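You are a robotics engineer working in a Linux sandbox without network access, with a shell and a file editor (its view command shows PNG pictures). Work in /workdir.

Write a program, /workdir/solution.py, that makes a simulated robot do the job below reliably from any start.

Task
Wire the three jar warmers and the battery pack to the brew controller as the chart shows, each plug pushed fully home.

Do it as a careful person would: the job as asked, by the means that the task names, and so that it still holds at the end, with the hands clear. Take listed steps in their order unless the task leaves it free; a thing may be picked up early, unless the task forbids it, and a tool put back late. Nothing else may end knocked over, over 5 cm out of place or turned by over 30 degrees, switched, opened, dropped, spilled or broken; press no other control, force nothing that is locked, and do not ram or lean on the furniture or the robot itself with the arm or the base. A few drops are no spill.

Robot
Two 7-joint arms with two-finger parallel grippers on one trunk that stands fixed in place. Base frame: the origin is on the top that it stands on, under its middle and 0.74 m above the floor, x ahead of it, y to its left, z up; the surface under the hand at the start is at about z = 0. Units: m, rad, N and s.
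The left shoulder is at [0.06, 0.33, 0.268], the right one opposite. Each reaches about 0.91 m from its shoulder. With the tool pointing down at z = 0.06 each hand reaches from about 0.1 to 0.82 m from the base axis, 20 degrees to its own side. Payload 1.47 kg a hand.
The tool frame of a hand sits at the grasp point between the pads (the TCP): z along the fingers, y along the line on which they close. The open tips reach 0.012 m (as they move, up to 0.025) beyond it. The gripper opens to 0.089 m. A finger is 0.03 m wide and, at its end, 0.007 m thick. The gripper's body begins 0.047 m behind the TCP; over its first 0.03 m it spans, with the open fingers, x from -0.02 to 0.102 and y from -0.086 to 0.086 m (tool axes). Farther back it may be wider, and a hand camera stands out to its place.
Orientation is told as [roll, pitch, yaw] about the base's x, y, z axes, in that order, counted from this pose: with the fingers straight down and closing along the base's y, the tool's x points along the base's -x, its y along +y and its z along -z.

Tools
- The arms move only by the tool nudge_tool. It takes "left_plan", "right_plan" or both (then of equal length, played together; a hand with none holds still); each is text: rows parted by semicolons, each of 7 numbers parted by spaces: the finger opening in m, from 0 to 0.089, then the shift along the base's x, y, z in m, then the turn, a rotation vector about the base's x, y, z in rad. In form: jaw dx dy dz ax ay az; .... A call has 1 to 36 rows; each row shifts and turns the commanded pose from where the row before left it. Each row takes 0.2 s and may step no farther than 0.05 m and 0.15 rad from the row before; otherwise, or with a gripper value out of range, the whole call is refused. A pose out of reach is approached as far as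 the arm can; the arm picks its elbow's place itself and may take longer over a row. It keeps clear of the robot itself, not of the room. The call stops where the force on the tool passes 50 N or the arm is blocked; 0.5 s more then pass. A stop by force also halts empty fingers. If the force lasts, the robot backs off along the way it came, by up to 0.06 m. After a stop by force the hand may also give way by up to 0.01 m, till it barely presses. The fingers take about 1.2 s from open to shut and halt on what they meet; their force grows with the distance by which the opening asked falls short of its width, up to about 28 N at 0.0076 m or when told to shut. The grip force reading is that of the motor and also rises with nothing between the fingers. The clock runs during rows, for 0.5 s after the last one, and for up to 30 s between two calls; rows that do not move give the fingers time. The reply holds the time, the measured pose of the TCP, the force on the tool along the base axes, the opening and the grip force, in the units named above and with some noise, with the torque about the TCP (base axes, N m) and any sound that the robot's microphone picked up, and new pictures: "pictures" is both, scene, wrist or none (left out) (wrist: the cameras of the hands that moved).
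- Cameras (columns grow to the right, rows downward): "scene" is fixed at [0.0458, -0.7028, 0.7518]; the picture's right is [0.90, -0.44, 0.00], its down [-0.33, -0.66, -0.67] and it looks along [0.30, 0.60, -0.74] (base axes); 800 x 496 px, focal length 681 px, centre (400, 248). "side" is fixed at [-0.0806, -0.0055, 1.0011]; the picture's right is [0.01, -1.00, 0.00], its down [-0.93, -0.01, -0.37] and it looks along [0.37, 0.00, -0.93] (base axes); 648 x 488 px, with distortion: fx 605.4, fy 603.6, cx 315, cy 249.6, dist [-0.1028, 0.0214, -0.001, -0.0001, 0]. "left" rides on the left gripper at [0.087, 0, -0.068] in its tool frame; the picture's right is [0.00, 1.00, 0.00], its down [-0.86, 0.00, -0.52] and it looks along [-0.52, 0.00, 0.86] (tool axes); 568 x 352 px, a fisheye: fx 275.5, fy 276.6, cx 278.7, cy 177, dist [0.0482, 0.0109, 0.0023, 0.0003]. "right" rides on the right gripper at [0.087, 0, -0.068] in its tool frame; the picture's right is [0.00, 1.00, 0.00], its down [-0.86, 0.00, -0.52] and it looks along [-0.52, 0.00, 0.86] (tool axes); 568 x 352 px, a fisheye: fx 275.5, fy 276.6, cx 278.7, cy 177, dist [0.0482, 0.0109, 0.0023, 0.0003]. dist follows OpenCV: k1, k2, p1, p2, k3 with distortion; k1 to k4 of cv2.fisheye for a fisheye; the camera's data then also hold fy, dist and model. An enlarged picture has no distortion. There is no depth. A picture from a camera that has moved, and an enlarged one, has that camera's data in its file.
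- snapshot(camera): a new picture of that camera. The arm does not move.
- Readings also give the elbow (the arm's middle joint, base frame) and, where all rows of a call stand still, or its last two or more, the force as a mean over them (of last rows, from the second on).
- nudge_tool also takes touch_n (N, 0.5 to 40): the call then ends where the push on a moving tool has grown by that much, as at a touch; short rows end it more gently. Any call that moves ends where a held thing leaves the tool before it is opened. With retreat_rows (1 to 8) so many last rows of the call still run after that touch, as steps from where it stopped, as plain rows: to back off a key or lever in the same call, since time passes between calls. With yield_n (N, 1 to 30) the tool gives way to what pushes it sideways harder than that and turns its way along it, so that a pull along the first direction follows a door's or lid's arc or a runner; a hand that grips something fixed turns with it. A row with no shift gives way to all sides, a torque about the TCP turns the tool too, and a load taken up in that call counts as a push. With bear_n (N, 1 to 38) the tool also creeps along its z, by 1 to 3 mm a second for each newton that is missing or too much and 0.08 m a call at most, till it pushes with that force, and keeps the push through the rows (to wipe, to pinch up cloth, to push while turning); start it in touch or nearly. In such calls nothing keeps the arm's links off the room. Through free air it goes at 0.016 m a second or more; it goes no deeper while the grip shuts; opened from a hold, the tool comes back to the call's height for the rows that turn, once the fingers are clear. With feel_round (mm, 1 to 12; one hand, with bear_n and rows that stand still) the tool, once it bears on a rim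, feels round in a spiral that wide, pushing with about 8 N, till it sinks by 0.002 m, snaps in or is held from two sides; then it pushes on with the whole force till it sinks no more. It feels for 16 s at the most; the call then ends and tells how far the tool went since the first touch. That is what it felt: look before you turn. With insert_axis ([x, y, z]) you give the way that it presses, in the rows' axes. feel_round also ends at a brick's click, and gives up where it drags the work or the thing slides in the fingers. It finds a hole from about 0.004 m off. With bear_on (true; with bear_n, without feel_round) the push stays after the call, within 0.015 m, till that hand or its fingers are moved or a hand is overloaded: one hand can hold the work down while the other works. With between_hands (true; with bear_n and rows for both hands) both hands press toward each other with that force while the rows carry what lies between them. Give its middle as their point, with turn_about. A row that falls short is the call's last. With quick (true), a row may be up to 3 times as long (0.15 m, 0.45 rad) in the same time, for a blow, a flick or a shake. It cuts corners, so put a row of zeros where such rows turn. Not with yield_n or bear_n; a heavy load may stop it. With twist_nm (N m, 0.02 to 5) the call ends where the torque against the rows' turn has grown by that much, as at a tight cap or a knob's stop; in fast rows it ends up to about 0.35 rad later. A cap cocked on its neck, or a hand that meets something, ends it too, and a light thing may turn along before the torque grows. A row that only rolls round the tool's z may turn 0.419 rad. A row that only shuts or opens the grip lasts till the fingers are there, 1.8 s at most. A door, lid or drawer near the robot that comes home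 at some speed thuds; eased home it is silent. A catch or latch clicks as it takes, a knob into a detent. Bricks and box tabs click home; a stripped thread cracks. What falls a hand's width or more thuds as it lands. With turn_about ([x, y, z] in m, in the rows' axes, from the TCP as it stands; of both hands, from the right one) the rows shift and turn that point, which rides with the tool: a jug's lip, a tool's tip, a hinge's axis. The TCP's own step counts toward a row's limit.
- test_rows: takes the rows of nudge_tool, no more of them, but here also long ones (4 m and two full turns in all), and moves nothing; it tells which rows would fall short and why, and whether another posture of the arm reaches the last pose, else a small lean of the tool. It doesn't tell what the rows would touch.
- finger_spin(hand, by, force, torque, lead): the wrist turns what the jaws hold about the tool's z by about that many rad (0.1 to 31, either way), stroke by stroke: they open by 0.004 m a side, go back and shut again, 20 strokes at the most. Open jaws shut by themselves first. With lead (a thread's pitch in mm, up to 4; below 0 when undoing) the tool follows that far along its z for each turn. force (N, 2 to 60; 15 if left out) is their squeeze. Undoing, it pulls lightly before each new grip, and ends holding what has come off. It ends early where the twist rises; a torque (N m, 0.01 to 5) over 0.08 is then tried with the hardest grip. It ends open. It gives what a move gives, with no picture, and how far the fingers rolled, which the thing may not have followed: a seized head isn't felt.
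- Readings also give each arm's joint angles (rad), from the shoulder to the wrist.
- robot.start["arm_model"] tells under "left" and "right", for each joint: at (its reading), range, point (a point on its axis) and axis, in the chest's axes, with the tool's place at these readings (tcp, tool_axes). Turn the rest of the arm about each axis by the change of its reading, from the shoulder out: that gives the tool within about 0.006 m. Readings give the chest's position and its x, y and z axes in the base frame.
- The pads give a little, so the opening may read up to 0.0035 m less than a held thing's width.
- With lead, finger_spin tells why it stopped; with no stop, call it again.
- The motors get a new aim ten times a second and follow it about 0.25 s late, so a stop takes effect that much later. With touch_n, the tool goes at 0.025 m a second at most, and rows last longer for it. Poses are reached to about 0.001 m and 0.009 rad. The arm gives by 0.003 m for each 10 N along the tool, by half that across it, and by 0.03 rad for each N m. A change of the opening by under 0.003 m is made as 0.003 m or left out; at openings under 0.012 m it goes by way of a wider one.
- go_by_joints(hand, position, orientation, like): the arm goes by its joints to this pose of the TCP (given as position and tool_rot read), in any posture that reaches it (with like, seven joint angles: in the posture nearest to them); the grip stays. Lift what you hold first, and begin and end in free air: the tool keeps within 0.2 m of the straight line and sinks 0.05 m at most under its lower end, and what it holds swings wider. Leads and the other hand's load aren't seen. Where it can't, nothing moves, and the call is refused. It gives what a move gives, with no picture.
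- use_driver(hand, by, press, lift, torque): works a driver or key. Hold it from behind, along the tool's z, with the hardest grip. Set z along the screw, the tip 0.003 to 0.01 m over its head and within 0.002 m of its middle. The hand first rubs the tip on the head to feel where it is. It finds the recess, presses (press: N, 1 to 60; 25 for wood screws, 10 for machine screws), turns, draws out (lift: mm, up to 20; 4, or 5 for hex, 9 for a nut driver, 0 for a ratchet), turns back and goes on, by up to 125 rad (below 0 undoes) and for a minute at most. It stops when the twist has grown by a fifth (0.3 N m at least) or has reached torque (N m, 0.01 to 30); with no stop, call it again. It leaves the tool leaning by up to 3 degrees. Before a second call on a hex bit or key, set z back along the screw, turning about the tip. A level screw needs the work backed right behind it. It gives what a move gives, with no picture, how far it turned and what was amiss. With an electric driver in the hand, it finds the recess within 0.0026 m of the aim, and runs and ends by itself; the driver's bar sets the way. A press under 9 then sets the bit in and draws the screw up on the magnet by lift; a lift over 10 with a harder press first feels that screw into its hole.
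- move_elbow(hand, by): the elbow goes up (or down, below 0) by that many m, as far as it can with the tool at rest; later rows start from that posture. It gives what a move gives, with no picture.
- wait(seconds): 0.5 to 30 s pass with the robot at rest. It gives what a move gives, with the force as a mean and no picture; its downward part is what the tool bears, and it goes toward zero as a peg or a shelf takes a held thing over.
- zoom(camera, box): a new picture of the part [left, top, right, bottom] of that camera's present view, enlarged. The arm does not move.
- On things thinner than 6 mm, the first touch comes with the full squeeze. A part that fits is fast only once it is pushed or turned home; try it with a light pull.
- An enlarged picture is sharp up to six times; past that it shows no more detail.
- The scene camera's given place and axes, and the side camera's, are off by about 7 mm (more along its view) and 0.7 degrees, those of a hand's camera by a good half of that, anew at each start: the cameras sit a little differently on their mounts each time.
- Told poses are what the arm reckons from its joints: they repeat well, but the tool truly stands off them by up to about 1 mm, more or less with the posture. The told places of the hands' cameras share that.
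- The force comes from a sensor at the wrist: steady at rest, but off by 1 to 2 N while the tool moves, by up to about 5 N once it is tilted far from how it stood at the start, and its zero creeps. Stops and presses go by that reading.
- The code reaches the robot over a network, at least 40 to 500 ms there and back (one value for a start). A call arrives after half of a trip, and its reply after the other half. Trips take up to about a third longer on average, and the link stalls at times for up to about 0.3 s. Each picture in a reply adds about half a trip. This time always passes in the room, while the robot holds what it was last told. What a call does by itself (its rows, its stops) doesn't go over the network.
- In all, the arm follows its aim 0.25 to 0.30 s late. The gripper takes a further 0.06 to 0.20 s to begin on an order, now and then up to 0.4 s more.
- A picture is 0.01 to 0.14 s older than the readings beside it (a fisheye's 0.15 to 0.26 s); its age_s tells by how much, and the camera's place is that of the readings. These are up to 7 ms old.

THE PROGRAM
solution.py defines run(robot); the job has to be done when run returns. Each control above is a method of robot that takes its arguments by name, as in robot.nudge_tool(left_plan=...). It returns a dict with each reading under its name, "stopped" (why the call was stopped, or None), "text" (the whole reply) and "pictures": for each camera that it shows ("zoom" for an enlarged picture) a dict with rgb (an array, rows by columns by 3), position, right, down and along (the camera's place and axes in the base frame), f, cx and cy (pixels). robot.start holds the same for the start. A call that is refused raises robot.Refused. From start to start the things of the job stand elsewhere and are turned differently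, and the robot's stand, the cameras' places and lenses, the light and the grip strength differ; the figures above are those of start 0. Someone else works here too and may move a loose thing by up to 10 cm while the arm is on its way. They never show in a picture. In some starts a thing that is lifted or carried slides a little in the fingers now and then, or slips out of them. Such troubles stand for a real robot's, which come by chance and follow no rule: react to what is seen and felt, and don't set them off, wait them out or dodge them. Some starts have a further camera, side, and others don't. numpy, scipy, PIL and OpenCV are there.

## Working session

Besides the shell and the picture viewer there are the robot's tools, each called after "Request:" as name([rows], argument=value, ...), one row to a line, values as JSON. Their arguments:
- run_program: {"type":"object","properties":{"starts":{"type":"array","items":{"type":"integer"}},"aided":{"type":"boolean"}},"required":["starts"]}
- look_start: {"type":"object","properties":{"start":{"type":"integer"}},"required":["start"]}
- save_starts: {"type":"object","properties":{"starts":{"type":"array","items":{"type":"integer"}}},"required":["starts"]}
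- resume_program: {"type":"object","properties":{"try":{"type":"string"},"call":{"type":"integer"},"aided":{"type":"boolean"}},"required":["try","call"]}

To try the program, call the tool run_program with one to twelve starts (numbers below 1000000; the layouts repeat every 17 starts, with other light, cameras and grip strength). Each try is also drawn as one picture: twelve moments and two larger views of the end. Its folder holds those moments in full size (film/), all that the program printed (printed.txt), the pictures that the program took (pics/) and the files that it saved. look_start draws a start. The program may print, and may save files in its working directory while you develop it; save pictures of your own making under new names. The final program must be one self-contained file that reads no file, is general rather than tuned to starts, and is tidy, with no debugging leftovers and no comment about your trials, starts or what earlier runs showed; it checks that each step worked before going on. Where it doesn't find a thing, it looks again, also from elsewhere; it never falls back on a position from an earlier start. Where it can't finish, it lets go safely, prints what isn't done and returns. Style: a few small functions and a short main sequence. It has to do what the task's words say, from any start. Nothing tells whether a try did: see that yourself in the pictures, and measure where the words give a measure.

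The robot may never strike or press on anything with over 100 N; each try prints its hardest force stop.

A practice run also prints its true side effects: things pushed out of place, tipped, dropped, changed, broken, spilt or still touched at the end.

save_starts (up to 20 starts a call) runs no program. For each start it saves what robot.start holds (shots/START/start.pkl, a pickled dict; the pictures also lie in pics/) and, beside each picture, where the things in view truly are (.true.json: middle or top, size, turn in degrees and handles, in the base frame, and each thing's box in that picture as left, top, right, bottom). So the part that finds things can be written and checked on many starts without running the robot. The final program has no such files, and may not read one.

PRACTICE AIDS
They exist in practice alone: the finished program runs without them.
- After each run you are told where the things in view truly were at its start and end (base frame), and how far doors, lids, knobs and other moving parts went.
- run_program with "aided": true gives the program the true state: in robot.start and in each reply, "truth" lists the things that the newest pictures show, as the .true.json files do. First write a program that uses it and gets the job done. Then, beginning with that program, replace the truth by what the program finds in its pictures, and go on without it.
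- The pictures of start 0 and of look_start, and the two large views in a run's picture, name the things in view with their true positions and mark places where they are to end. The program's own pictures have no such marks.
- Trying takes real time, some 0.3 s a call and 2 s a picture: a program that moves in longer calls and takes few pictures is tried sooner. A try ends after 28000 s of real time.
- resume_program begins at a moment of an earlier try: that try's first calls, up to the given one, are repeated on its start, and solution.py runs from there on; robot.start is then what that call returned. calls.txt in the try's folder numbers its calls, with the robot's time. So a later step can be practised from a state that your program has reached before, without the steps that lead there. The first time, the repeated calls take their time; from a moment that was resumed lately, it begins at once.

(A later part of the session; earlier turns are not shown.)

```bash
cd /workdir; cat src/a_core.py src/g_room.py src/z_main.py
```

```text
"""Wire the jar warmers and the battery pack to the brew controller as the chart shows."""
import functools
from dataclasses import dataclass

import cv2
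import numpy as np
from scipy.ndimage import binary_fill_holes, map_coordinates, median_filter
from scipy.optimize import least_squares
from scipy.spatial.distance import cdist
from scipy.spatial.transform import Rotation

UP = np.array([0.0, 0.0, 1.0])
TOOL_DOWN = np.diag([-1.0, 1.0, -1.0])
SHOULDER = np.array([0.06, 0.33, 0.268])
CAMERA_IN_TOOL = np.array([0.087, 0.0, -0.068])
CAMERA_PITCH = 0.545          # angle between the fingers and the hand camera's axis
OPEN = 0.089
ELBOW_UP = [0.1, -0.7, 0, 2.3, 0, 1.55, -1.45]        # the usual posture, with the wrist free to turn either way
WRIST_OVER = [0.3, 0.1, 0.6, 2.75, -2.7, -0.2, 1.6]   # the posture for reaching down close to the shoulder


class Trouble(Exception):
    """A step did not work."""


class Stuck(Exception):
    """The job cannot be finished."""


def unit(v):
    return v / np.linalg.norm(v, axis=-1, keepdims=True)


def turn(vector):
    return Rotation.from_rotvec(vector).as_matrix()


def heading(angle):
    return np.array([np.cos(angle), np.sin(angle), 0.0])


def wrap(angle):
    return (angle + np.pi) % (2 * np.pi) - np.pi


def attitude(angles):
    """Tool axes for [roll, pitch, yaw]."""
    return Rotation.from_euler("xyz", angles).as_matrix() @ TOOL_DOWN


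# ---------------------------------------------------------------- cameras

class View:
    """A picture with its camera model, corrected by the camera's mount (turn, shift) and colour gain."""

    def __init__(self, picture, mount=np.zeros(6), gain=np.ones(3)):
        self.picture = picture
        self.rgb = np.float32(picture["rgb"] * gain)
        told = np.column_stack([picture["right"], picture["down"], picture["along"]])
        told = Rotation.from_matrix(told).as_matrix()
        self.axes = told @ turn(mount[:3])
        self.origin = np.asarray(picture["position"]) + told @ mount[3:]
        self.focal = np.array([picture["f"], picture.get("fy", picture["f"])])
        self.centre = np.array([picture["cx"], picture["cy"]]) - 0.5
        self.fisheye = picture["dist"] if picture.get("model") == "fisheye" else None

    def _stretch(self, angle):
        return 1 + sum(k * angle ** (2 * i + 2) for i, k in enumerate(self.fisheye))

    def pixels(self, points):
        local = (np.asarray(points) - self.origin) @ self.axes
        if self.fisheye is None:
            flat = local[..., :2] / np.maximum(local[..., 2:], 1e-4)
        else:
            radius = np.linalg.norm(local[..., :2], axis=-1, keepdims=True) + 1e-12
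            angle = np.arctan2(radius, local[..., 2:])
            flat = local[..., :2] / radius * angle * self._stretch(angle)
        return flat * self.focal + self.centre

    def rays(self, pixels):
        flat = (np.asarray(pixels, float) - self.centre) / self.focal
        depth = np.ones_like(flat[..., :1])
        if self.fisheye is not None:
            radius = angle = np.linalg.norm(flat, axis=-1, keepdims=True) + 1e-12
            for _ in range(8):
                angle = radius / self._stretch(angle)
            flat, depth = flat / radius * np.sin(angle), np.cos(angle)
        return unit(np.concatenate([flat, depth], -1)) @ self.axes.T

    def sample(self, points):
        """The colours at which a grid of points appears; black outside the picture."""
        at = np.clip(self.pixels(points), -9, 9999).astype(np.float32)
        return cv2.remap(self.rgb, at[..., 0], at[..., 1], cv2.INTER_LINEAR)


# ---------------------------------------------------------------- arms

class Hand:
    """One arm, with its last readings and the plug that it holds (in the tool frame)."""

    def __init__(self, robot, name):
        self.robot, self.name = robot, name
        self.side = 1 if name == "left" else -1
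        self.mount, self.gain = np.zeros(6), np.ones(3)
        self.lens = View(robot.start["pictures"][name])
        self.angles, self.held, self.other = np.zeros(3), None, None
        self.read(robot.start)
        self.jaw = min(self.width, OPEN)

    def read(self, reply):
        self.position = np.array(reply[self.name + "_position"])
        self.angles = self.angles + wrap(np.array(reply[self.name + "_tool_rot"]) - self.angles)
        self.width = reply[self.name + "_gripper_width"]
        self.load = np.array([reply[self.name + "_contact_force"], reply[self.name + "_wrist_torque"]])

    def go(self, position=None, angles=None, jaw=None, **options):
        return move([(self, position, angles, jaw)], **options)

    def fits(self, held):
        return abs(self.width - BODY[held.colour][held.quarters()]) < 0.003

    def grip(self, held):
        """Shut the fingers on a plug that is to sit in them as `held`."""
        self.go(jaw=0)
        if not self.fits(held):
            raise Trouble(f"the {self.name} hand missed a {held.colour} plug")
        self.held = held

    def release(self, gap):
        self.held = None
        self.go(jaw=min(self.width + gap, OPEN))

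    def can_reach(self, *poses):
        """Whether the arm can go through these poses from where it is."""
        rows, path = [], [(self.position, self.angles), *poses]
        for start, end in zip(path, path[1:]):
            rows += rows_between(start, end, self.jaw, 4 + int(abs(end[1] - start[1]).max() * 2), eased=False)
        return "short" not in self.robot.test_rows(**{self.name + "_plan": "; ".join(rows)})["text"]

    def unfold(self, position, angles, like):
        """Go to a pose by the joints, in the posture nearest to `like`."""
        try:
            reply = self.robot.go_by_joints(hand=self.name, position=position.tolist(), orientation=angles.tolist(), like=like)
        except self.robot.Refused as refusal:
            raise Trouble(f"the {self.name} arm cannot unfold ({refusal})") from None
        self.angles = angles
        self.read(reply)

    def rest(self):
        self.unfold(*waiting(self), ELBOW_UP)

    def look(self, point=None, field=0.62):
        """An enlarged picture round a point, field rad to each side."""
        axes = attitude(self.angles)
        right, down, along = (axes @ turn([0, -CAMERA_PITCH, 0]) @ turn(UP * np.pi / 2)).T
        lens = View(self.lens.picture | dict(position=self.position + axes @ CAMERA_IN_TOOL, right=right, down=down,
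                                             along=along), self.mount)
        height, width = lens.rgb.shape[:2]
        half = min(field * lens.focal[0], height / 2)
        x, y = np.clip(lens.centre if point is None else lens.pixels(point), half, [width - half, height - half])
        box = [int(x - half), int(y - half), int(x + half), int(y + half)]
        return View(self.robot.zoom(camera=self.name, box=box)["pictures"]["zoom"], self.mount, self.gain)


def waiting(hand):
    return np.array([0.33, 0.4 * hand.side, 0.36]), UP * hand.side * np.pi / 2


def pose_for(held, plug):
    """The tool pose at which a plug that sits in the tool as `held` stands as `plug`."""
    axes = plug.axes @ held.axes.T
    return plug.front - axes @ held.front, Rotation.from_matrix(axes @ TOOL_DOWN).as_euler("xyz")


def wrist(hand, pose):
    """Where the wrist is for a pose, from the shoulder, mirrored to the left side."""
    return (pose[0] - 0.25 * attitude(pose[1])[:, 2]) * [1, hand.side, 1] - SHOULDER


def rows_between(start, end, jaw, count, eased=True):
    """Rows from one pose to another, easing in and out so that a hanging plug stays still."""
    share = np.linspace(0, 1, count + 1)
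    if eased and count > 3:
        share = share - np.sin(2 * np.pi * share) / (2 * np.pi)
    places, angles = (a + np.outer(share, b - a) for a, b in zip(start, end))
    turns = Rotation.from_euler("xyz", angles)
    rows = np.hstack([np.diff(places, axis=0), (turns[1:] * turns[:-1].inv()).as_rotvec()])
    return [" ".join(f"{v:.5f}" for v in (jaw, *row)) for row in rows]


def move(goals, seconds=0.0, **options):
    """Take hands together to their goals (hand, position, angles, jaw); None keeps a value."""
    goals = [(hand, hand.position if p is None else np.array(p, float),
              hand.angles if a is None else np.array(a, float), hand.jaw if j is None else j)
             for hand, p, a, j in goals]
    hands = goals[0][0], goals[0][0].other
    need = max(max(np.linalg.norm(p - hand.position) / 0.024, abs(a - hand.angles).sum() / 0.07)
               for hand, p, a, _ in goals)
    count = int(np.ceil(max(need, seconds / 0.2, 1)))
    plans = {hand.name + "_plan": rows_between((hand.position, hand.angles), (p, a), j, count, eased=not options)
             for hand, p, a, j in goals}
    for first in range(0, count, 36):
        reply = hands[0].robot.nudge_tool(
            **{key: "; ".join(rows[first:first + 36]) for key, rows in plans.items()}, **options)
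        if reply["stopped"]:
            break
    for hand, _, a, j in goals:
        hand.angles, hand.jaw = (hand.angles + a) / 2, j
    for hand in hands:
        hand.read(reply)
    for hand in hands:
        if hand.held and not hand.fits(hand.held):
            hand.held = None
            raise Trouble(f"a plug slipped out of the {hand.name} hand")
    for hand, p, a, _ in goals:
        if not options and max(np.linalg.norm(hand.position - p), 0.1 * abs(hand.angles - a).max()) > 0.01:
            raise Trouble(f"the {hand.name} hand fell short of its goal ({reply['stopped']})")
    return reply


def camera_over(eye, target, yaw):
    """The tool pose that puts the hand camera at eye, tipped toward target in the plane of that yaw."""
    sight = np.asarray(target, float) - eye
    angles = np.array([0, CAMERA_PITCH - np.arctan2(sight @ heading(yaw), -sight[2]), yaw])
    return eye - attitude(angles) @ CAMERA_IN_TOOL, angles


# ---------------------------------------------------------------- room for the hand

TIP = np.array([0.015, 0, 0.025])     # a corner of the nearly shut fingers in the tool frame
LEAN = 0.73                           # between the fingers and a plug that is held for plugging in
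HULL = np.array([(x, y * side, z, radius) for side in (1, -1) for x, y, z, radius in (     # balls that cover the hand
    (-11.5, 11, 21, 3.5), (11.5, 11, 21, 3.5), (-8, 14.5, 9, 7), (8, 14.5, 9, 7), (-8, 14.5, -3, 7), (8, 14.5, -3, 7),
    (0, 20, -22, 15), (0, 46, -40, 14), (4, 27, -75, 30), (0, 15, -120, 40), (0, 0, -180, 45), (0, 0, -250, 55),
    (89, 0, -80, 21), (62, 0, -102, 12), (-40, 0, -100, 20))]) / 1000
ROBOT_POSTS = [(0, 0, 0.055, 0.11), (0.055, 0, 0.035, 0.11), (-0.03, 0, 0.04, 0.22), (-0.055, 0, 0.04, 0.5),
               *((x, y * side, 0.078, 0.4) for side in (1, -1) for x, y in ((0.06, 0.33), (0.025, 0.29)))]
BOOM_MARGIN = (-0.03, 0, 0.04, 0.5)   # kept free in planning, so that a hand can rise in front of the camera boom


def post(point, radius, top):
    return (*point[:2], radius, top)


def plug_post(socket):
    return post(socket, 0.008, socket[2] + 0.045)


def fixed_posts(warmers, chart_view):
    """Upright posts (x, y, radius, top) that cover the robot's feet, the jars and the chart that leans behind them.

    The blue leads drawn on the chart show where its middle is."""
    rights, tops = np.meshgrid(np.arange(-450, 450, 2), np.arange(90, 270, 2))
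    sheet = warmers[0].spot(rights[..., None], 155 + 0.47 * tops[..., None]) * [1, 1, 0] + UP * tops[..., None] / 1000
    middle = rights[coloured(chart_view.sample(sheet), "blue") > 0].mean() - 14
    chart = [post(warmers[0].spot(middle + right, 172 + 0.45 * top), 0.02, top / 1000 + 0.015)
             for right in range(-200, 201, 20) for top in range(0, 271, 30)]
    return ROBOT_POSTS + [post(warmer.spot(0, 72), 0.031, 0.105) for warmer in warmers] + chart


def case_posts(devices):
    """Posts that cover the devices' cases, with a margin for open fingers."""
    return [post(device.spot(x + right, y + back), 0.006, device.face.height)
            for device in devices for _, x, y, width, depth in device.face.boxes[:1]
            for right in np.linspace(-width, width, 25) / 2 for back in np.linspace(-depth, depth, 7) / 2]


def hull(pose):
    return pose[0] + HULL[:, :3] @ attitude(pose[1]).T


def clearance(pose, posts):
    """How near the hand comes to the posts."""
    balls, posts = hull(pose), np.array(posts)
    beside = np.linalg.norm(balls[:, None, :2] - posts[:, :2], axis=2) - posts[:, 2]
    return (np.hypot(np.maximum(beside, 0), np.maximum(balls[:, 2:] - posts[:, 3], 0)) - HULL[:, 3:]).min()


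def slip_out(hand, pose):
    """Go to a pose, backing out of any cord that holds the fingers; returns what was told on the way."""
    told = ""
    for _ in range(4):
        reply = hand.go(*pose, touch_n=8)
        if not reply["stopped"]:
            return told + reply["text"]
        told += reply["text"] + hand.go(hand.position - attitude(hand.angles)[:, 2] * 0.04, touch_n=20)["text"]
    raise Trouble("a cord holds the fingers")


def withdraw(room, hand):
    """Go to the waiting place by way of a point that leaves room to the posts and the other hand.

    The fingers point straight down if there is room, and rise with little side step, so that cords slip off them."""
    if not hand.other.held and hand.position[2] < 0.25:
        hand.go(hand.position + UP * 0.02, hand.angles * UP, seconds=2, touch_n=20)
    others, start, end = hull((hand.other.position, hand.other.angles)), (hand.position, hand.angles), waiting(hand)

    def merit(via):
        poses = [[a + (b - a) * share for a, b in zip(*leg)] for leg in ((start, via), (via, end))
                 for share in np.linspace(0.2, 1, 7)]
        gaps = [min(clearance(pose, room.posts) * 2, (cdist(hull(pose), others) - HULL[:, 3] - HULL[:, 3:]).min())
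                for pose in poses]
        return min(*gaps, 0.07) - abs(via[0] - start[0]) @ [0.01, 0.15, 0.02] - max(np.linalg.norm(wrist(hand, via)) - 0.62, 0)

    vias = [(hand.position + [x, y * hand.side, max(z - hand.position[2], 0)], hand.angles)
            for x in (-0.06, -0.02, 0.03) for y in (-0.04, 0, 0.05, 0.1, 0.16) for z in (0.26, 0.34)]
    told = slip_out(hand, max(vias, key=merit))
    if hand.can_reach(end):
        hand.go(*end)
    hand.rest()
    return told


def grip(colour, lean, front, quarters=0):
    """A plug in the tool frame, its tip leaning toward the camera and the fingers on its sides or faces."""
    return Plug(colour, front, turn([0, lean, 0]) @ turn(UP * (quarters - 1) * np.pi / 2))


def plugging_grip(colour, quarters=0):
    """The grip that leaves the front of a plug standing out past the fingertips."""
    return grip(colour, LEAN, TIP * [0.33, 1, 1] + turn([0, LEAN, 0]) @ UP * 0.0106, quarters)


def upright(held, socket, yaw):
    """The tool pose at which a held plug stands home in a socket."""
    angles = np.array([0, -np.arctan2(*held.axes[::2, 2]), yaw])
    return socket - attitude(angles) @ held.front, angles


# ---------------------------------------------------------------- the order of work

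@dataclass(eq=False)
class Wire:
    name: str
    colour: str
    sockets: tuple
    facing: float

    def covers(self, socket):
        """Whether the cord is likely to hang over a socket in the row of the warmers."""
        places = (np.array(self.sockets) - socket) @ heading(self.facing + np.pi / 2)
        return self.colour != "white" and places.min() < 0.02 and places.max() > -0.02

    def twist(self, first):
        """The twist left in the cord if this hand plugs in first. A twisted cord sags over other sockets."""
        back, left, _ = (self.sockets[0] - self.sockets[1]) @ turn(UP * self.facing)
        return abs(2 * np.arctan2(left, back) + first.side * np.pi / 2) * (self.colour != "white")

    def leaning(self, first, later):
        """The side to which the loop is to lean, 1 for left. To the first hand's side it also sinks back on the warmers,
        which it may only do where no later wire needs a socket."""
        places = [(wire.sockets[0] - self.sockets[0]) @ heading(self.facing + np.pi / 2) * first.side
                  for wire in later if "white" not in (wire.colour, self.colour)]
        return -first.side if any(0 < place < 0.13 for place in places) else first.side


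@dataclass
class Step:
    """How one plug goes in: where, by which hand, at which yaw, and whether the fingers are on its faces."""
    socket: np.ndarray
    hand: Hand
    yaw: float
    quarters: int


def planner(hands, wires, posts):
    """A function that ranks the ways to go on after some wires are done: (cost of all the rest, wire, steps)."""

    @functools.cache
    def options(wire, end, hand):
        """For each swing of the hand: its cost to the arm, and the room to fixed things and to each socket's plug."""
        swings = np.radians(np.arange(0, 271, 90) if wire.colour == "white" else np.arange(-40, 91, 5))
        poses = [upright(plugging_grip(wire.colour), wire.sockets[end], wire.facing + hand.side * s) for s in swings]
        wrists = np.array([wrist(hand, pose) for pose in poses])
        free = swings - np.arctan2(wrists[:, 1], wrists[:, 0])
        stretch = np.linalg.norm(wrists, axis=1)
        costs = (abs(swings) / 2 + 2 * np.maximum(1.1 - free, 0) + 20 * np.maximum(0.65 - free, 0)
                 + 50 * np.maximum(free - 6.1, 0) + 300 * np.maximum(abs(stretch - 0.435) - 0.195, 0))
        rooms = {(other, k): np.array([clearance(pose, [plug_post(socket)]) for pose in poses])
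                 for other in wires for k, socket in enumerate(other.sockets)}
        return swings, costs, np.array([clearance(pose, posts) for pose in poses]), rooms

    def best_step(wire, end, hand, plugged, first):
        swings, costs, room, rooms = options(wire, end, hand)
        room = np.min([room] + [rooms[key] for key in plugged], 0)
        costs = costs + 1000 * np.maximum(0.002 - room, 0) + 30 * np.maximum(0.015 - room, 0)
        costs += 99 * ((0.45 < swings) & (swings < 4.5) if first else swings > 4.5)
        swing = swings[costs.argmin()]
        quarters = round(swing / (np.pi / 2)) % 2 if wire.colour == "white" else 0
        return costs.min(), Step(wire.sockets[end], hand, wire.facing + hand.side * swing, quarters)

    @functools.cache
    def ranking(done):
        plugged, ranked = [(wire, end) for wire in done for end in (0, 1)], []
        for wire in (wire for wire in wires if wire not in done):
            rest = ranking(done | {wire})
            later = rest[0][0] + 3 * (wire.colour == "white") if rest else 0
            later += sum(other.covers(wire.sockets[0]) for other in done) ** 1.5
            for end in (0, 1):
                for first, second in (hands, hands[::-1]):
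                    costs, steps = zip(best_step(wire, end, first, plugged, True),
                                       best_step(wire, 1 - end, second, plugged + [(wire, end)], False))
                    ranked.append((sum(costs) + later + 1.5 * end + 2 * wire.twist(first), wire, steps))
        return sorted(ranked, key=lambda option: option[0])

    return ranking


# ---------------------------------------------------------------- the job

def persist(tries, action, *arguments):
    """The result of an action, which is tried anew after each setback."""
    for _ in range(tries):
        try:
            return action(*arguments)
        except Trouble as trouble:
            print('TROUBLE2', trouble, arguments[0].hands[0].robot.n); arguments[0].hands[0].robot.snapshot(camera='scene')
    raise Stuck("one setback followed another")


def list_wires(controller, battery, asked):
    """The seven wires, each with its two sockets."""
    row = controller.sockets["red", 1] - controller.sockets["white", 0]
    facing = np.arctan2(-row[0], row[1])
    wires = [Wire(f"{colour} lead {n}", colour, (warmer.sockets[colour, 0], controller.sockets[colour, n]), facing)
             for colour, warmer, n in asked]
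    return wires + [Wire("power lead", "white", (controller.sockets["white", 0], battery.sockets["white", 0]), facing)]


def look_round(hands):
    """Find the devices and read the chart, from other places if need be."""
    for middle in (-0.07, -0.03, -0.11):
        try:
            move([(hand, np.append(hand.position[:2], 0.37), None, None) for hand in hands])
            for hand in hands:
                hand.rest()
            views = survey(hands, middle)
            controller, battery, *warmers = devices = find_devices(views)
            chart_view, asked = study_chart(hands, views, controller, warmers)
            hands[0].rest()
            return Room(hands, devices, fixed_posts(warmers, chart_view)), list_wires(controller, battery, asked)
        except Trouble as trouble:
            print(trouble)
    raise Stuck("the devices or the chart could not be made out")


def wire_up(room, wires):
    """Lay the wires in the order that leaves the hands most room; returns those that are done."""
    ranking, done = planner(room.hands, wires, room.posts + [BOOM_MARGIN]), frozenset()
    try:
        while len(done) < len(wires):
            done |= {persist(10, lay_wire, room, ranking(done))}
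    except Stuck as reason:
        print(reason)
    return done


def standing(room, wires):
    """With the hands empty and clear: those of the wires whose plugs are both seen to stand in their sockets."""
    empty_hands(room)
    views = look_from(room.hands, room.middle, SURVEY[1:2] + SURVEY[4:5])
    for hand in room.hands:
        hand.rest()

    def seen(socket, colour):
        points = socket + np.outer(np.linspace(0.006, 0.022, 10), UP)[None]
        shares = [np.mean(coloured(view.sample(points), "pale" if colour == "white" else colour) > 0) for view in views]
        print('SEEN', colour, socket, shares)
        return sum(sorted(shares)[-2:]) > 1.1

    return [wire for wire in wires if all([seen(socket, wire.colour) for socket in wire.sockets])]


def run(robot):
    left, right = Hand(robot, "left"), Hand(robot, "right")
    left.other, right.other = right, left
    missing = ["all leads"]
    try:
        room, wires = look_round([left, right])
        keep('survey',dict(mounts=[h.mount for h in room.hands],gains=[h.gain for h in room.hands],devices=[(d.origin,d.facing,d.sockets) for d in room.devices]))
        done = wire_up(room, wires)
        missing = [wire.name for wire in wires if wire not in done] or ["the last check"]
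        done = persist(3, standing, room, done)
        missing = [wire.name for wire in wires if wire not in done]
    except Stuck as reason:
        print(reason)
    print("Not done: " + ", ".join(missing) if missing else "All seven leads are plugged in.")
```

```bash
cd /workdir; cat src/h_pick.py src/i_hang.py
```

```text
# ---------------------------------------------------------------- picking a lead up

def pick_pose(hand, plug, tilt):
    """The pose for gripping a lying plug with the hand tilted back over its cord, and the plug in that grip."""
    held = grip(plug.colour, np.pi / 2 - tilt, np.zeros(3))
    held.front = TIP * UP + held.axes @ [0, plug.front[2] - 0.0015 - TIP[0] * abs(np.sin(tilt)), 0.015 * (1 - tilt)]
    position, angles = pose_for(held, plug)
    stop = np.arctan2(*wrist(hand, (position, angles))[1::-1])
    angles[2] = hand.side * (stop + (hand.side * angles[2] - stop) % (2 * np.pi))
    return (position, angles), held


def finger_room(view, plug):
    """The share of bare table where the fingers come down beside a lying plug."""
    half = BODY[plug.colour][0] / 2
    across, back = np.meshgrid(np.outer([1, -1], np.linspace(0.005, 0.018, 12) + half), np.linspace(-0.036, 0, 24))
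    points = plug.front + across[..., None] * plug.axes[:, 0] + back[..., None] * plug.axes[:, 2]
    return np.mean(coloured(view.sample(points), "wood") > 0)


def bend(plug, lying):
    """The side of a lying plug on which the other leg of its lead lies: 1 left, -1 right, 0 unknown.

    The cord keeps this bend: taken up by this plug and plugged in, it stands in a loop that leans to the same side."""
    offsets = [(other.front - plug.front) @ plug.axes for other, _ in lying]
    return np.sign(sum(np.sign(left) for left, _, ahead in offsets if 0.02 < abs(left) < 0.05 and abs(ahead) < 0.03))


def pick_options(room, hand, colour, leaning):
    """The ways for a hand to take a lead that it sees: (merit, hand, plug, tilt). Ways tried before count less."""
    view, posts, options = hand.look(), room.posts + case_posts(room.devices), []
    lying = lying_plugs(view, colour, room.devices)
    for plug, uncovered in lying:
        appeal = uncovered + 3 * finger_room(view, plug) + leaning * bend(plug, lying)
        for tilt in (0.75, 0.6, 0.45, 0.26, 0.05, -0.15, -0.35):
            pose, _ = pick_pose(hand, plug, tilt)
            gap, stretch = clearance(pose, posts), np.linalg.norm(wrist(hand, pose))
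            tried = sum(1 + (tilt == other) for front, other in room.tried if np.linalg.norm(front - plug.front) < 0.015)
            if gap > 0.002 and stretch < 0.64:
                merit = appeal + min(gap, 0.03) * 30 + min(tilt, 2.25 - 4 * tilt) - 0.7 * tried
                options.append((merit - 25 * max(0.27 - stretch, 0) - abs(stretch - 0.4), hand, plug, tilt))
    return options


def find_lead(room, colour, favoured, leaning):
    """The best way to take a lead of a colour: (hand, plug, tilt). The table is searched from several places."""
    for x, y, z in ((0.31, 0.28, 0.45), (0.2, 0.2, 0.4), (0.45, 0.3, 0.4)):
        eyes = [np.array([x, room.middle + y * hand.side, z]) for hand in room.hands]
        move([(hand, *camera_over(eye, eye * [1, 1, 0], hand.side * np.pi / 2), OPEN) for hand, eye in zip(room.hands, eyes)])
        options = [option for hand in room.hands for option in pick_options(room, hand, colour, leaning)]
        if options:
            return max(options, key=lambda option: option[0] + (option[1] is favoured))[1:]
    raise Trouble(f"no {colour} lead was found within reach")


def pick(room, colour, favoured, leaning):
    """Lift a lead by one plug: if it can be done, with the favoured hand and so that its loop will lean to a given side."""
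    hand, plug, tilt = find_lead(room, colour, favoured, leaning)
    room.tried.append((plug.front, tilt))
    hand.other.go(*waiting(hand.other))
    position, angles = pick_pose(hand, plug, tilt)[0]
    above = position + UP * 0.15, np.array([0, max(tilt, 0), angles[2]])
    cramped = not hand.can_reach(above, (position + UP * 0.07, angles), (position, angles))
    if cramped:
        hand.unfold(above[0] + UP * 0.05, above[1], WRIST_OVER)
    hand.go(*above)
    again = [p for p, _ in lying_plugs(hand.look(plug.front), colour, room.devices)
             if np.linalg.norm(p.front - plug.front) < 0.008]
    if not again:
        raise Trouble("the lead has moved")
    (position, angles), held = pick_pose(hand, again[0], tilt)
    print('PICK', hand.name, colour, position, angles, np.linalg.norm(wrist(hand, (position, angles))).round(3), clearance((position, angles), room.posts).round(3), cramped, (again[0].front-plug.front)*1000)
    angles = hand.angles + wrap(angles - hand.angles)
    hand.go(position + UP * 0.07, angles, BODY[colour][0] + 0.013)
    hand.go(position + UP * 0.016, angles, seconds=1)
    if hand.go(position, angles, seconds=1, touch_n=8)["stopped"]:
        raise Trouble("the fingers met something on the way down")
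    hand.grip(held)
    hand.go(position + UP * 0.08, seconds=1.5)
    hand.go([max(position[0], 0.24), position[1], 0.5 - 0.08 * cramped], seconds=4.2)
    if cramped:
        lay_down(room, hand)
        raise Trouble("a lead lay close to the shoulder and was moved out")


def lay_down(room, hand):
    """Lay the lead that hangs from a hand on the table at that hand's side."""
    spot, angles = room.devices[0].spot(20 - 270 * hand.side, 150) * [1, 1, 0], np.array([0, 0.3, hand.side * np.pi / 2])
    hand.go(spot + [0, 0.08 * hand.side, 0.4], angles, seconds=4.2)
    hand.go(spot + [0, 0.08 * hand.side, 0.25], seconds=2)
    hand.go(spot + UP * 0.06, seconds=3)
    hand.go(spot + UP * 0.035, seconds=1, touch_n=6)
    let_go(hand)
    hand.go(spot + UP * 0.28)
    hand.rest()


# ---------------------------------------------------------------- changing the grip

HANG = np.array([0.33, 0, 0.23])      # where a free plug is to hang
LIFT = 0.07                           # takes a hanging plug out of the way, to see what is behind it


def changed(view, before):
    """Above 0 where a view shows something that was not there before; light and shade count for little."""
    pixels = np.dstack(np.meshgrid(*map(np.arange, view.rgb.shape[1::-1]))).astype(np.float32)
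    new, old = (np.log(blur(rgb, 0.8) + 20) for rgb in (view.rgb, before.sample(view.origin + view.rays(pixels) * 0.35)))
    fine_new, fine_old = (grey(image) - blur(grey(image), 4) for image in (new, old))
    shift = peak(cv2.matchTemplate(fine_old[95:-95, 95:-95], fine_new[100:-100, 100:-100], cv2.TM_CCOEFF_NORMED))[1] - 5
    old = cv2.remap(old, pixels + np.float32(shift), None, cv2.INTER_CUBIC)
    old += cv2.resize(median_filter((new - old)[4::8, 4::8], (3, 25, 1)), new.shape[1::-1])
    allowed = 0.08 + 0.7 * np.linalg.norm(np.gradient(old, axis=(0, 1)), axis=0)
    votes = np.clip(2 * (abs(new - old) / allowed).max(-1) - 2, -1, 1)
    votes = cv2.morphologyEx(cv2.GaussianBlur(votes, (0, 0), 1.2, sigmaY=2.5), cv2.MORPH_CLOSE, np.ones((15, 5)))
    return np.where(binary_fill_holes(votes > 0), abs(votes), votes)


def hanging_plug(views, shapes, colour, near):
    """The lowest plug that hangs near a point, with the share of its outline that fits."""
    span = np.arange(-0.07, 0.071, 0.002)
    points = near + np.stack(np.meshgrid(span, span, span), -1).reshape(-1, 3)
    score = -0.03 * points[:, 2]
    for view, shape in zip(views, shapes):
        distance = edge_distance(view, shape)
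        for rise in (-0.007, 0.007):
            depth = -map_coordinates(distance, view.pixels(points + UP * rise).T[::-1], order=1)
            depth *= np.linalg.norm(points - view.origin, axis=1)
            score += (np.minimum(depth, 0.005) - np.maximum(depth - 0.011, 0)) / 2
    guess = Plug(colour, points[score > score.max() - 0.0003].mean(0) - UP * 0.014, TOOL_DOWN @ turn(UP * np.pi / 2))
    return fit_plug(views, shapes, guess, np.array([0.01, 0.01, 0.01, 0.3, 0.3, 10]), (0.003, 0.0012, 0.0005),
                    (0, 0.5, 1) if colour != "white" else np.arange(8) * np.pi / 8)


def holding(hand, point, turned=False):
    """The pose from which the lead's other plug hangs at a point; turned gives that plug most of a quarter turn."""
    angles = np.array([0, 0.52, hand.side * 2.85] if turned else [0, 1.05, hand.side * np.pi / 2])
    plug = hand.held.carried(np.zeros(3), attitude(angles))
    half_bend = np.arccos(plug.axes[2, 2]) / 2
    sag = 0.058 * (heading(angles[2]) * np.sin(half_bend) - UP * np.cos(half_bend)) - UP * 0.279
    return point - plug.along(-0.037) - sag, angles


def hoist(hand):
    """Lift a lead gently by one plug, if the other may lie among the devices."""
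    if hand.position[2] < 0.4:
        for pose in ((np.append(hand.position[:2], 0.35), hand.angles), holding(hand, HANG + UP * LIFT)):
            if hand.go(*pose, touch_n=12)["stopped"]:
                raise Trouble("the lead has caught on something")


def sight_plug(catcher, turned, aside):
    """The plug that hangs below the other hand, and how well it fits. What is behind it is seen first.

    A square plug is looked at from two places, the flat one from three."""
    holder, near = catcher.other, HANG + UP * 0.014
    yaws = (np.array([-0.6, 0.2, 0.7])[:2 + (holder.held.colour == "white")] + aside) * catcher.side
    poses = [camera_over(near - heading(yaw) * 0.18 + UP * 0.125, near, yaw) for yaw in yaws]
    holder.go(*holding(holder, HANG + UP * LIFT, turned), seconds=4.2)
    backs, views = [], []
    for pose in poses:
        catcher.go(*pose, OPEN)
        backs.append(catcher.look(near, 0.42))
    holder.go(*holding(holder, HANG, turned), seconds=2)
    holder.go(seconds=5)
    for pose in poses[::-1]:
        catcher.go(*pose)
        views.append(catcher.look(near, 0.42))
    plug, fit = hanging_plug(views, list(map(changed, views, backs[::-1])), holder.held.colour, near)
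    note_catch(catcher, plug, fit)
    return plug, fit


def catch(catcher, quarters):
    """Grip the plug that hangs from the other hand, on its sides (quarters 0) or faces (1), ready for plugging in."""
    holder, colour = catcher.other, catcher.other.held.colour
    grips = [plugging_grip(colour, q) for q in range(4) if colour != "white" or q % 2 == quarters]
    likely = colour == "white" and not quarters and not ready(holder)
    for turned, aside in ((likely, 0), (not likely, 0), (not likely, 0.2), (likely, 0.2)):
        plug, fit = sight_plug(catcher, turned, aside)
        held = min(grips, key=lambda option: abs(pose_for(option, plug)[1][2] - 0.35 * catcher.side))
        position, angles = pose_for(held, plug)
        print('ANGLES', angles)
        if fit > 0.5 and abs(angles[2] - 0.4 * catcher.side) < 1:
            catcher.go(position - heading(angles[2]) * 0.04, angles, 0.045)
            catcher.go(position, angles, seconds=1.2)
            catcher.grip(held)
            note_grip(catcher, 'caught')
            return
    raise Trouble("the hanging plug is not seen clearly or is turned away")


def on_circle(hand, rise, yaw):
    """The pose in which a hand holds its end of the taut cord on an upright circle: rise 0 at its foot, pi at its top."""
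    stages = [0, np.pi / 2, np.pi]
    angles = np.array([0, np.interp(rise, stages, [-LEAN, 0.2, 1.05]), np.interp(rise, stages, [yaw, yaw, hand.side * np.pi / 2])])
    end = HANG + UP * 0.205 + 0.108 * np.array([0, hand.side * np.sin(rise), -np.cos(rise)])
    return end - hand.held.carried(np.zeros(3), attitude(angles)).along(-0.077), angles


def change_places(rising, yaw):
    """With a plug in each hand, bring the lower hand on top; the other comes down to a yaw."""
    sinking, old_yaw = rising.other, rising.angles[2] * (abs(rising.angles[2]) > 2)
    for rise in np.linspace(0, np.pi, 5):
        goals = [(rising, *on_circle(rising, rise, old_yaw), None), (sinking, *on_circle(sinking, np.pi - rise, yaw), None)]
        if move(goals, touch_n=12)["stopped"]:
            raise Trouble("the cord has caught on a hand")


def let_go(hand):
    """Open the fingers and draw them back: by a little among the devices, wide in free air."""
    if hand.position[2] < 0.15:
        hand.release(0.006)
        hand.go(hand.position + UP * 0.05, seconds=1.2, touch_n=20)
    else:
        hand.release(0.037)
        hand.go(hand.position - attitude(hand.angles)[:, 2] * 0.06, seconds=1.5, touch_n=20)
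```

```bash
cd /workdir; cat src/j_plug.py; cat dev/dry.py
```

```text
# ---------------------------------------------------------------- plugging in

GIVE = 0.0002                         # how far the hand is moved to shed a newton of load
FIRM = 25                             # the push that seats a plug once it has snapped in


def tip(hand):
    """Where the tip of a held plug is."""
    return hand.held.carried(hand.position, attitude(hand.angles)).along(PIN[hand.held.colour])


def tip_at(hand, point, angles):
    """The pose that puts the tip of a held plug at a point."""
    return point - attitude(angles) @ hand.held.along(PIN[hand.held.colour]), angles


def over_socket(step, height):
    position, angles = upright(step.hand.held, step.socket, step.yaw)
    return position + UP * height, angles


def routes(room, step):
    """Ways for the tip of a plug over the device to its socket, as offsets from it, as far as the hand has room.

    The first slides up under the cords that hang there; the others drag a cord that lies there off to one side."""
    position, angles = over_socket(step, PIN[step.hand.held.colour])
    posts = [post for post in room.posts if np.linalg.norm(post[:2] - step.socket[:2]) > 0.001]

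    def free(offset, least=0):
        shifts = np.outer(np.linspace(0, 1, 9), room.devices[0].spot(*offset) - room.devices[0].origin)
        gaps = np.array([clearance((position + shift, angles), posts) for shift in shifts])
        return shifts[max(np.cumprod(gaps >= min(gaps[0], 0.001)).sum() - 1, least)]

    fronts = np.array([(0, -27), (13, -20), (-13, -20), (16, -8), (-16, -8)])
    front = max(fronts, key=lambda offset: np.linalg.norm(free(offset)))
    start, over = free(front, 4), UP * 0.016
    sweeps = [[start, start + over, free(-0.3 * end) + over, free(-0.3 * end), free(end)]
              for end in np.array([(0, -42), (-38, -12), (38, -12)]) if np.linalg.norm(free(end)) > 0.015]
    return [[start, free(-0.3 * front)], *sweeps]


def carry(step, shift):
    """Bring a plug down beside its socket; if the other hand holds the other end, it keeps the cord above."""
    hand, holder, swing = step.hand, step.hand.other, min(abs(step.yaw), 0.5)
    position, angles = over_socket(step, PIN[hand.held.colour] + 0.012)
    if holder.held:
        above = step.socket + [0.05, (0.04 + 0.02 * swing) * holder.side, -0.05 - 0.015 * swing]
        for height in (0.155, 0):
            move([(hand, position + shift + UP * height, angles, None), (holder, *holding(holder, above + UP * height), None)],
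                 seconds=3)
    else:
        for lift, seconds in (([0, 0.03 * hand.side, 0.085], 4), (UP * 0.045, 1.2), (0, 1.2)):
            hand.go(position + shift + lift, angles, seconds=seconds)


def touch_down(hand, point, angles):
    """Lower the tip of a held plug slowly toward a point, until it meets something."""
    return hand.go(*tip_at(hand, point, angles), seconds=(tip(hand) - point)[2] / 0.006, touch_n=7)


def find_hole(hand, hole, route, angles, reach):
    """Follow a route just above the device to a socket and feel for that; returns whether the plug snapped in."""
    for offset in (*route, 0):
        hand.go(*tip_at(hand, hole + offset + UP * 0.0027, angles), seconds=0.8, touch_n=15)
    reply = touch_down(hand, hole - UP * (PIN[hand.held.colour] + 0.002), angles)
    print('  touched', tip(hand) - HOME[0])
    if tip(hand)[2] > hole[2] - 0.0025:
        reply = hand.go(seconds=1, bear_n=12, feel_round=reach, insert_axis=[0, 0, -1])
        print('  felt', tip(hand) - HOME[0], hand.angles, bool(reply["stopped"]))
        if "snap" not in reply["text"]:
            reply = hand.go(*tip_at(hand, tip(hand), angles), seconds=1, touch_n=25)
    return "snap" in reply["text"]


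def push(hand, zero, limit, snapped):
    """Push a plug down in short steps, giving way to side loads and to its slant; returns whether it has snapped in.

    As it snaps in it has to run on for a good millimetre, which it cannot do with a cord caught under it."""
    before = np.inf
    for _ in range(18):
        force, torque = hand.load - zero
        slant = (torque - np.cross(tip(hand) - hand.position, force)) @ attitude(hand.angles)[:, 1]
        print('  pushed', tip(hand) - HOME[0], force, slant, hand.angles[1], snapped)
        swing = np.clip(0.2 * (slant - np.clip(slant, -0.07, 0.07)), -0.025, 0.025)
        swing *= not snapped and abs(hand.angles[1] + swing + LEAN) < 0.17
        missing = (FIRM if snapped else limit) - force[2]
        if missing < 0 and abs(swing) < 0.008:
            break
        shift = force * [GIVE, GIVE, 0] - UP * min(0.0008 * (missing > 0) + missing * GIVE, 0.0025)
        before = before if snapped else tip(hand)[2]
        snapped |= "snap" in hand.go(*tip_at(hand, tip(hand) + shift, hand.angles + [0, swing, 0]), seconds=0.4)["text"]
    print('  ran on', (before - tip(hand)[2]) * 1000)
    return snapped and before - tip(hand)[2] > 0.0012


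def ease(hand, zero):
    """Take the load off a plug without pulling at it; returns whether it stays down."""
    lowest = tip(hand)[2]
    for _ in range(8):
        load = (hand.load - zero)[0] - UP
        if np.linalg.norm(load) > 3:
            hand.go(hand.position + load * GIVE * 0.75, touch_n=40)
    print('  eased', tip(hand) - HOME[0], (hand.load - zero)[0], (tip(hand)[2] - lowest) * 1000)
    return tip(hand)[2] - lowest < 0.00065


HOME = [0]


def press_home(room, step):
    """Bring a held plug to its socket, feel it in and push it home; after a miss it comes in another way."""
    hand, pin, ways = step.hand, PIN[step.hand.held.colour], routes(room, step)
    hole, beside, angles = step.socket.copy(), step.socket + ways[0][0], over_socket(step, 0)[1]
    HOME[0] = step.socket
    carry(step, ways[0][0])
    for attempt in range(6):
        hand.go(*tip_at(hand, np.append(beside[:2], tip(hand)[2]), angles), seconds=1)
        note_grip(hand, 'hover', beside)
        zero = hand.load
        touch_down(hand, beside - UP * 0.009, angles)
        hole[2] = tip(hand)[2]
        print('  level', tip(hand) - HOME[0])
        if hole[2] < beside[2] - 0.005:                       # the plug sits too deep in the fingers
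            break
        snapped = find_hole(hand, hole, ways[attempt % len(ways)], angles, min(6 + 2 * attempt, 12))
        depth = hole[2] - tip(hand)[2]
        if depth > pin - 0.0005 and not snapped:              # the pin has gone over the back edge
            hole -= heading(room.devices[0].facing) * 0.008
        elif depth > 0.0015:
            snapped = push(hand, zero, 30 if attempt < 2 else 37, snapped)
            if ease(hand, zero) and snapped:
                note_grip(hand, 'pressed', step.socket)
                return hand.held, hand.position, hand.angles
            note_grip(hand, 'jammed', step.socket)
            hole, angles[1] = tip(hand), hand.angles[1]
        hand.go(hand.position + UP * (pin + 0.015), seconds=2, touch_n=40)
    move([(each, each.position + UP * 0.12, None, None) for each in room.hands if each.held], touch_n=10)
    hand.held = None
    raise Trouble("a plug would not go home")


def unplug(hand, held, position, angles):
    """Take a plug out again, in the grip in which it went in."""
    hand.go(position + UP * 0.22, angles, BODY[held.colour][held.quarters()] + 0.01)
    hand.go(position + UP * 0.05, angles, seconds=2)
    hand.go(position, angles, seconds=2, touch_n=10)
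    hand.grip(held)
    hand.go(position + UP * 0.04, angles, seconds=3, touch_n=40)


# ---------------------------------------------------------------- one lead

def ready(hand):
    """Whether a hand holds its plug in the grip for plugging in."""
    return hand.held.axes[2, 2] > np.cos(LEAN) - 0.01


def get_ready(steps):
    """Give each hand a plug in the grip for plugging in, with the first one below.

    Changing places twists the cord, so the plug that comes down is let go and caught anew; only a hand that
    has to be turned right round keeps it, since it cannot pass under the other one."""
    first = steps[0]
    while True:
        lower, upper = sorted(steps, key=lambda step: step.hand.position[2] if step.hand.held else 0)
        if not lower.hand.held:
            hoist(upper.hand)
            catch(lower.hand, lower.quarters)
        elif not ready(lower.hand):
            let_go(lower.hand)
        elif ready(upper.hand) and lower is first and abs(lower.hand.angles[2] - first.yaw) < 2:
            return
        elif ready(upper.hand) and upper is first and abs(first.yaw) > 2:
            change_places(lower.hand, first.yaw)
        else:
            change_places(lower.hand, 0)
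            let_go(upper.hand)


def get_clear(room):
    """Take the empty hands to their waiting places, and a held plug up from the devices."""
    for hand in sorted(room.hands, key=lambda hand: (bool(hand.held), -hand.position[2])):
        if not hand.held and np.linalg.norm(hand.position - waiting(hand)[0]) > 0.01:
            let_go(hand)
            withdraw(room, hand)
        elif hand.held and hand.position[2] < 0.11:
            hand.go(hand.position + UP * 0.05, seconds=2)


def empty_hands(room):
    """Lay down what the hands hold and take them to their waiting places."""
    lower, upper = sorted(room.hands, key=lambda hand: hand.position[2])
    if upper.held:
        lower.held = None
    get_clear(room)
    for hand in room.hands:
        try:
            if hand.held:
                hoist(hand)
                lay_down(room, hand)
        finally:
            hand.held = None


def connect(room, steps, seated):
    """Plug in what is not yet seated of the lead in hand. A lost second plug is regained by taking the first one out."""
    if len(seated) == 1 and not steps[1].hand.held:
        unplug(steps[0].hand, *seated[0])
        seated.clear()
    if not seated:
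        get_ready(steps)
    for step in steps[len(seated):]:
        seated.append(press_home(room, step))
        room.posts.append(plug_post(step.socket))
        let_go(step.hand)
        if "pop" in withdraw(room, step.hand):
            seated.pop()
            raise Trouble("a plug was pulled out again")


def see_through(room, steps):
    """Connect the lead that a hand holds, going back a stage after each setback."""
    seated = []
    for setbacks in range(10):
        if not seated and (setbacks > 4 or not any(hand.held for hand in room.hands)):
            raise Trouble("the lead has to be taken up anew")
        try:
            if setbacks:
                get_clear(room)
            return connect(room, steps, seated)
        except Trouble as trouble:
            print('TROUBLE', trouble, room.hands[0].robot.n); room.hands[0].robot.snapshot(camera='scene')
    steps[1].hand.held = None
    raise Stuck("a lead could not be plugged in at both ends")


def lay_wire(room, options):
    """Take up a lead and lay the next wire with it. A colour that could not be picked up is put off."""
    empty_hands(room)
    _, wire, steps = min(options, key=lambda option: option[0] + 3 * room.misses[option[1].colour])
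    room.misses[wire.colour] += 1
    first = steps[0].hand
    pick(room, wire.colour, first, wire.leaning(first, [option[1] for option in options]))
    room.misses[wire.colour] = 0
    print('WIRE',wire.name,[(s.hand.name,round(np.degrees(s.yaw)),s.quarters) for s in steps],'picker',[h.name for h in room.hands if h.held][0],'call',room.hands[0].robot.n)
    see_through(room, steps)
    return wire


class Room:
    """The hands, the devices, the posts that the hands keep clear of, and what has been tried in picking leads up."""

    def __init__(self, hands, devices, posts):
        self.hands, self.devices, self.posts = hands, devices, posts
        self.middle = devices[0].origin[1] - 0.02
        self.tried, self.misses = [], dict.fromkeys(BODY, 0)
from two import *
import two as T2
from fake import layout,LAY,old_posts
import builtins
VERB=len(sys.argv)>1 and 'v' in sys.argv[1]
def dub(a,da,b,db):
    # cord length needed between two plug rears with exit directions
    best=9
    for k in (0.02,0.035,0.05):
        t=np.linspace(0,1,30)[:,None]; P=[a,a+da*k*1.5,b+db*k*1.5,b]
        c=(1-t)**3*P[0]+3*t*(1-t)**2*P[1]+3*t*t*(1-t)*P[2]+t**3*P[3]
        if k==0.035: best=np.linalg.norm(np.diff(c,axis=0),axis=1).sum()
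    return best
def twist(A,B):
    a,b,da,db=A.along(-.037),B.along(-.037),-A.axes[:,2],-B.axes[:,2]; t=np.linspace(0,1,80)[:,None]
    for k in np.arange(0.04,0.3,0.005):
        P=[a,a+da*k,b+db*k,b]; c=(1-t)**3*P[0]+3*t*(1-t)**2*P[1]+3*t*t*(1-t)*P[2]+t**3*P[3]
        if np.linalg.norm(np.diff(c,axis=0),axis=1).sum()>0.296: break
    T=np.vstack([da,unit(np.diff(c,axis=0)),-db]); x=A.axes[:,0].copy()
    for u,v in zip(T,T[1:]): x=x-(x@v)/(1+u@v)*(u+v)
    return np.arctan2(x@B.axes[:,1],x@B.axes[:,0])
class Bot:
    def __init__(s):
        s.q={};s.p={};s.R={};s.w={1:.089,-1:.089};s.hands=[];s.posts=None;s.anchor=None;s.t=0;s.worst={}
        for d in(1,-1): s.place(d,np.array([.33,.3*d,.36]),attitude(UP*d*np.pi/2),np.array([0.1,-0.7,0,2.3,0,1.55,-1.45]))
        pc=pic('/workdir/shots/0/pics/000_left'); s.start=s.rep()|dict(pictures=dict(left=pc,right=pc))
    def place(s,d,p,R,q):
        s.p[d],s.R[d]=p,R; s.q[d],ok=KIN[d].ik(p,R,q); return ok
    def rep(s):
        r=dict(stopped=None,text='snap')
        for d,n in((1,'left'),(-1,'right')):
            r|={n+'_position':s.p[d],n+'_tool_rot':Rotation.from_matrix(s.R[d]@TOOL_DOWN).as_euler('xyz'),n+'_gripper_width':s.w[d],n+'_contact_force':[0,0,0],n+'_wrist_torque':[0,0,0]}
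        return r
    def go_by_joints(s,hand,position,orientation,like):
        s.place(1 if hand=='left' else -1,np.array(position),attitude(orientation),np.array(like,float)); return s.rep()
    def wait(s,seconds): s.t+=seconds; return s.rep()
    def snapshot(s,camera): pass
    def test_rows(s,**k): return dict(text='')
    def nudge_tool(s,**k):
        import inspect
        fr=[f for f in inspect.stack() if f.function not in('nudge_tool','move','go','grip')][0]; name=f'{fr.function}:{fr.lineno}'
        rows={d:np.array([[float(x) for x in r.split()] for r in k[n+'_plan'].split(';')]) for d,n in((1,'left'),(-1,'right')) if n+'_plan' in k}
        N=len(next(iter(rows.values()))); s.t+=N*.2+.8; gap=(9,);bad=set();cord=0;room=9;sing=9
        for i in range(N):
            for d,r in rows.items():
                s.w[d]=max(r[i,0],0.013)
                if np.linalg.norm(r[i,1:4])>.05 or np.linalg.norm(r[i,4:])>.15: bad.add('row')
                if not s.place(d,s.p[d]+r[i,1:4],turn(r[i,4:])@s.R[d],s.q[d]): bad.add(d)
                pp,_,P,A=KIN[d].fk(s.q[d]); sing=min(sing,np.linalg.svd(np.r_[np.cross(A,pp-P).T,0.3*A.T],compute_uv=False)[-1])
                if d in bad: bad|={'j%d'%(j+1) for j in range(7) if min(abs(s.q[d][j]-KIN[d].lim[j]))<0.01}
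            if i%2 and i<N-1: continue
            a,b=spheres(1,s.q[1],s.w[1]),spheres(-1,s.q[-1],s.w[-1])
            D=np.linalg.norm(a[:,None,:3]-b[None,:,:3],axis=2)-a[:,None,3]-b[None,:,3]; x,y=np.unravel_index(D.argmin(),D.shape)
            gap=min(gap,(round(float(D.min()),3),NM[int(a[x,4])],NM[int(b[y,4])]))
            ends=[h.held.carried(s.p[h.side],s.R[h.side]) for h in s.hands if h.held]+([s.anchor] if s.anchor else [])
            if len(ends)==2:
                tw=twist(*ends)
                if getattr(s,'tw0',None) is None: s.tw=0
                else: s.tw+=(tw-s.tw0+np.pi/2)%np.pi-np.pi/2
                s.tw0=tw
            else: s.tw0=None
            if len(ends)==2: cord=max(cord,dub(ends[0].along(-.037),-ends[0].axes[:,2],ends[1].along(-.037),-ends[1].axes[:,2]))
            for d in rows: room=min(room,clearance((s.p[d],Rotation.from_matrix(s.R[d]@TOOL_DOWN).as_euler('xyz')),s.posts))
        flag=name.startswith('ph') and 'w' in sys.argv[1] or gap[0]<0.03 or bad or cord>0.295 or room<0.006 or sing<0.04
        if (flag or VERB) and not getattr(s,'mute',0): builtins.print('    ',name,'gap',gap,'cord %.3f room %.3f sv %.3f'%(cord,room,sing),bad or '','T',round(np.degrees(getattr(s,'tw',0))))
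        return s.rep()
def print(*a): pass
def note_grip(*a): pass
def note_catch(*a): pass
import off
G=off.__dict__
Hand.look=lambda *a,**k:None
def _grip(h,held): h.go(jaw=0); h.held=held
Hand.grip=_grip
G.update(print=print,note_grip=note_grip,note_catch=note_catch,changed=lambda *a:None)
def hp(views,shapes,colour,near):
    holder=[h for h in bot.hands if h.held][0]; yaw=holder.angles[2]+np.pi/2*holder.held.quarters()
    return Plug(colour,HANG+[0.01,0,0.005],turn(UP*yaw)@TOOL_DOWN@turn(UP*np.pi/2)),1
G['hanging_plug']=hp
def fpick(room,colour,fav,leaning):
    builtins.print("  leaning",leaning,end="")
    h=room.hands[1] if colour=='white' else fav; plug=Plug(colour,np.array([.36,.22*h.side+room.middle,.007]),np.column_stack([[h.side,0,0],UP,[0,-h.side,0]]))
    (p,a),held=pick_pose(h,plug,TILTS[NW%3]); h.go(p*[1,1,0]+UP*0.5,a,0); h.held=held; return h
TILTS=(0.45,0.05,-0.35)
G['pick']=fpick
Hand.fits=lambda *a:True
def ph(room,step):
    hand=step.hand; ways=routes(room,step); 'r' in sys.argv[1] and builtins.print("      ways",[[tuple(np.round(w[:2]*1000).astype(int).tolist()) for w in r[-2:]] for r in ways]); carry(step,ways[0][0])
    hand.go(*upright(hand.held,step.socket,step.yaw)); pl=hand.held.carried(hand.position,attitude(hand.angles))
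    bot.anchor=None if bot.anchor else pl
    return hand.held,hand.position,hand.angles
G['press_home']=ph
_so=G['slip_out']
def so(hand,pose):
    'r' in sys.argv[1] and builtins.print('      via',np.round((pose[0]-hand.position)*1000)); return _so(hand,pose)
G['slip_out']=so
G['print']=lambda *a: builtins.print(' ',*a[1:],round(bot.t)) if a[0] in('WIRE','TROUBLE') else None
import os
if 'WOFF' in os.environ: G['WOFF']=eval(os.environ['WOFF'])
Bot.n=0; Bot.Refused=ValueError
for X0,Y0 in [LAY[int(c)] for c in sys.argv[1] if c.isdigit()]:
    bot=Bot(); hands=[Hand(bot,'left'),Hand(bot,'right')]; bot.hands=hands; hands[0].other,hands[1].other=hands[::-1]
    ds,wires=layout(X0,Y0); room=Room(hands,ds,old_posts(ds[2:])); bot.posts=list(room.posts); rank=planner(hands,wires,room.posts+[BOOM_MARGIN]); done=frozenset()
    builtins.print('LAYOUT',X0,Y0); PK=0; NW=0
    while rank(done):
        for h in hands: h.rest()
        if 'w' in sys.argv[1]:
            while rank(done)[0][1].colour!='white': w=rank(done)[0][1]; done|={w}; room.posts+=[plug_post(s) for s in w.sockets]
            builtins.print('  after',len(done)); opts=rank(done)
            if 'PLAN' in os.environ:
                w=opts[0][1]; opts=[(0,w,[Step(w.sockets[e],hands[h],np.radians(y),abs(y)//90%2) for e,h,y in eval(os.environ['PLAN'])])]
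            lay_wire(room,opts); break
        done|={lay_wire(room,rank(done))}; PK=1-PK; NW+=1
        if 'o' in sys.argv[1] and NW==3: break
```

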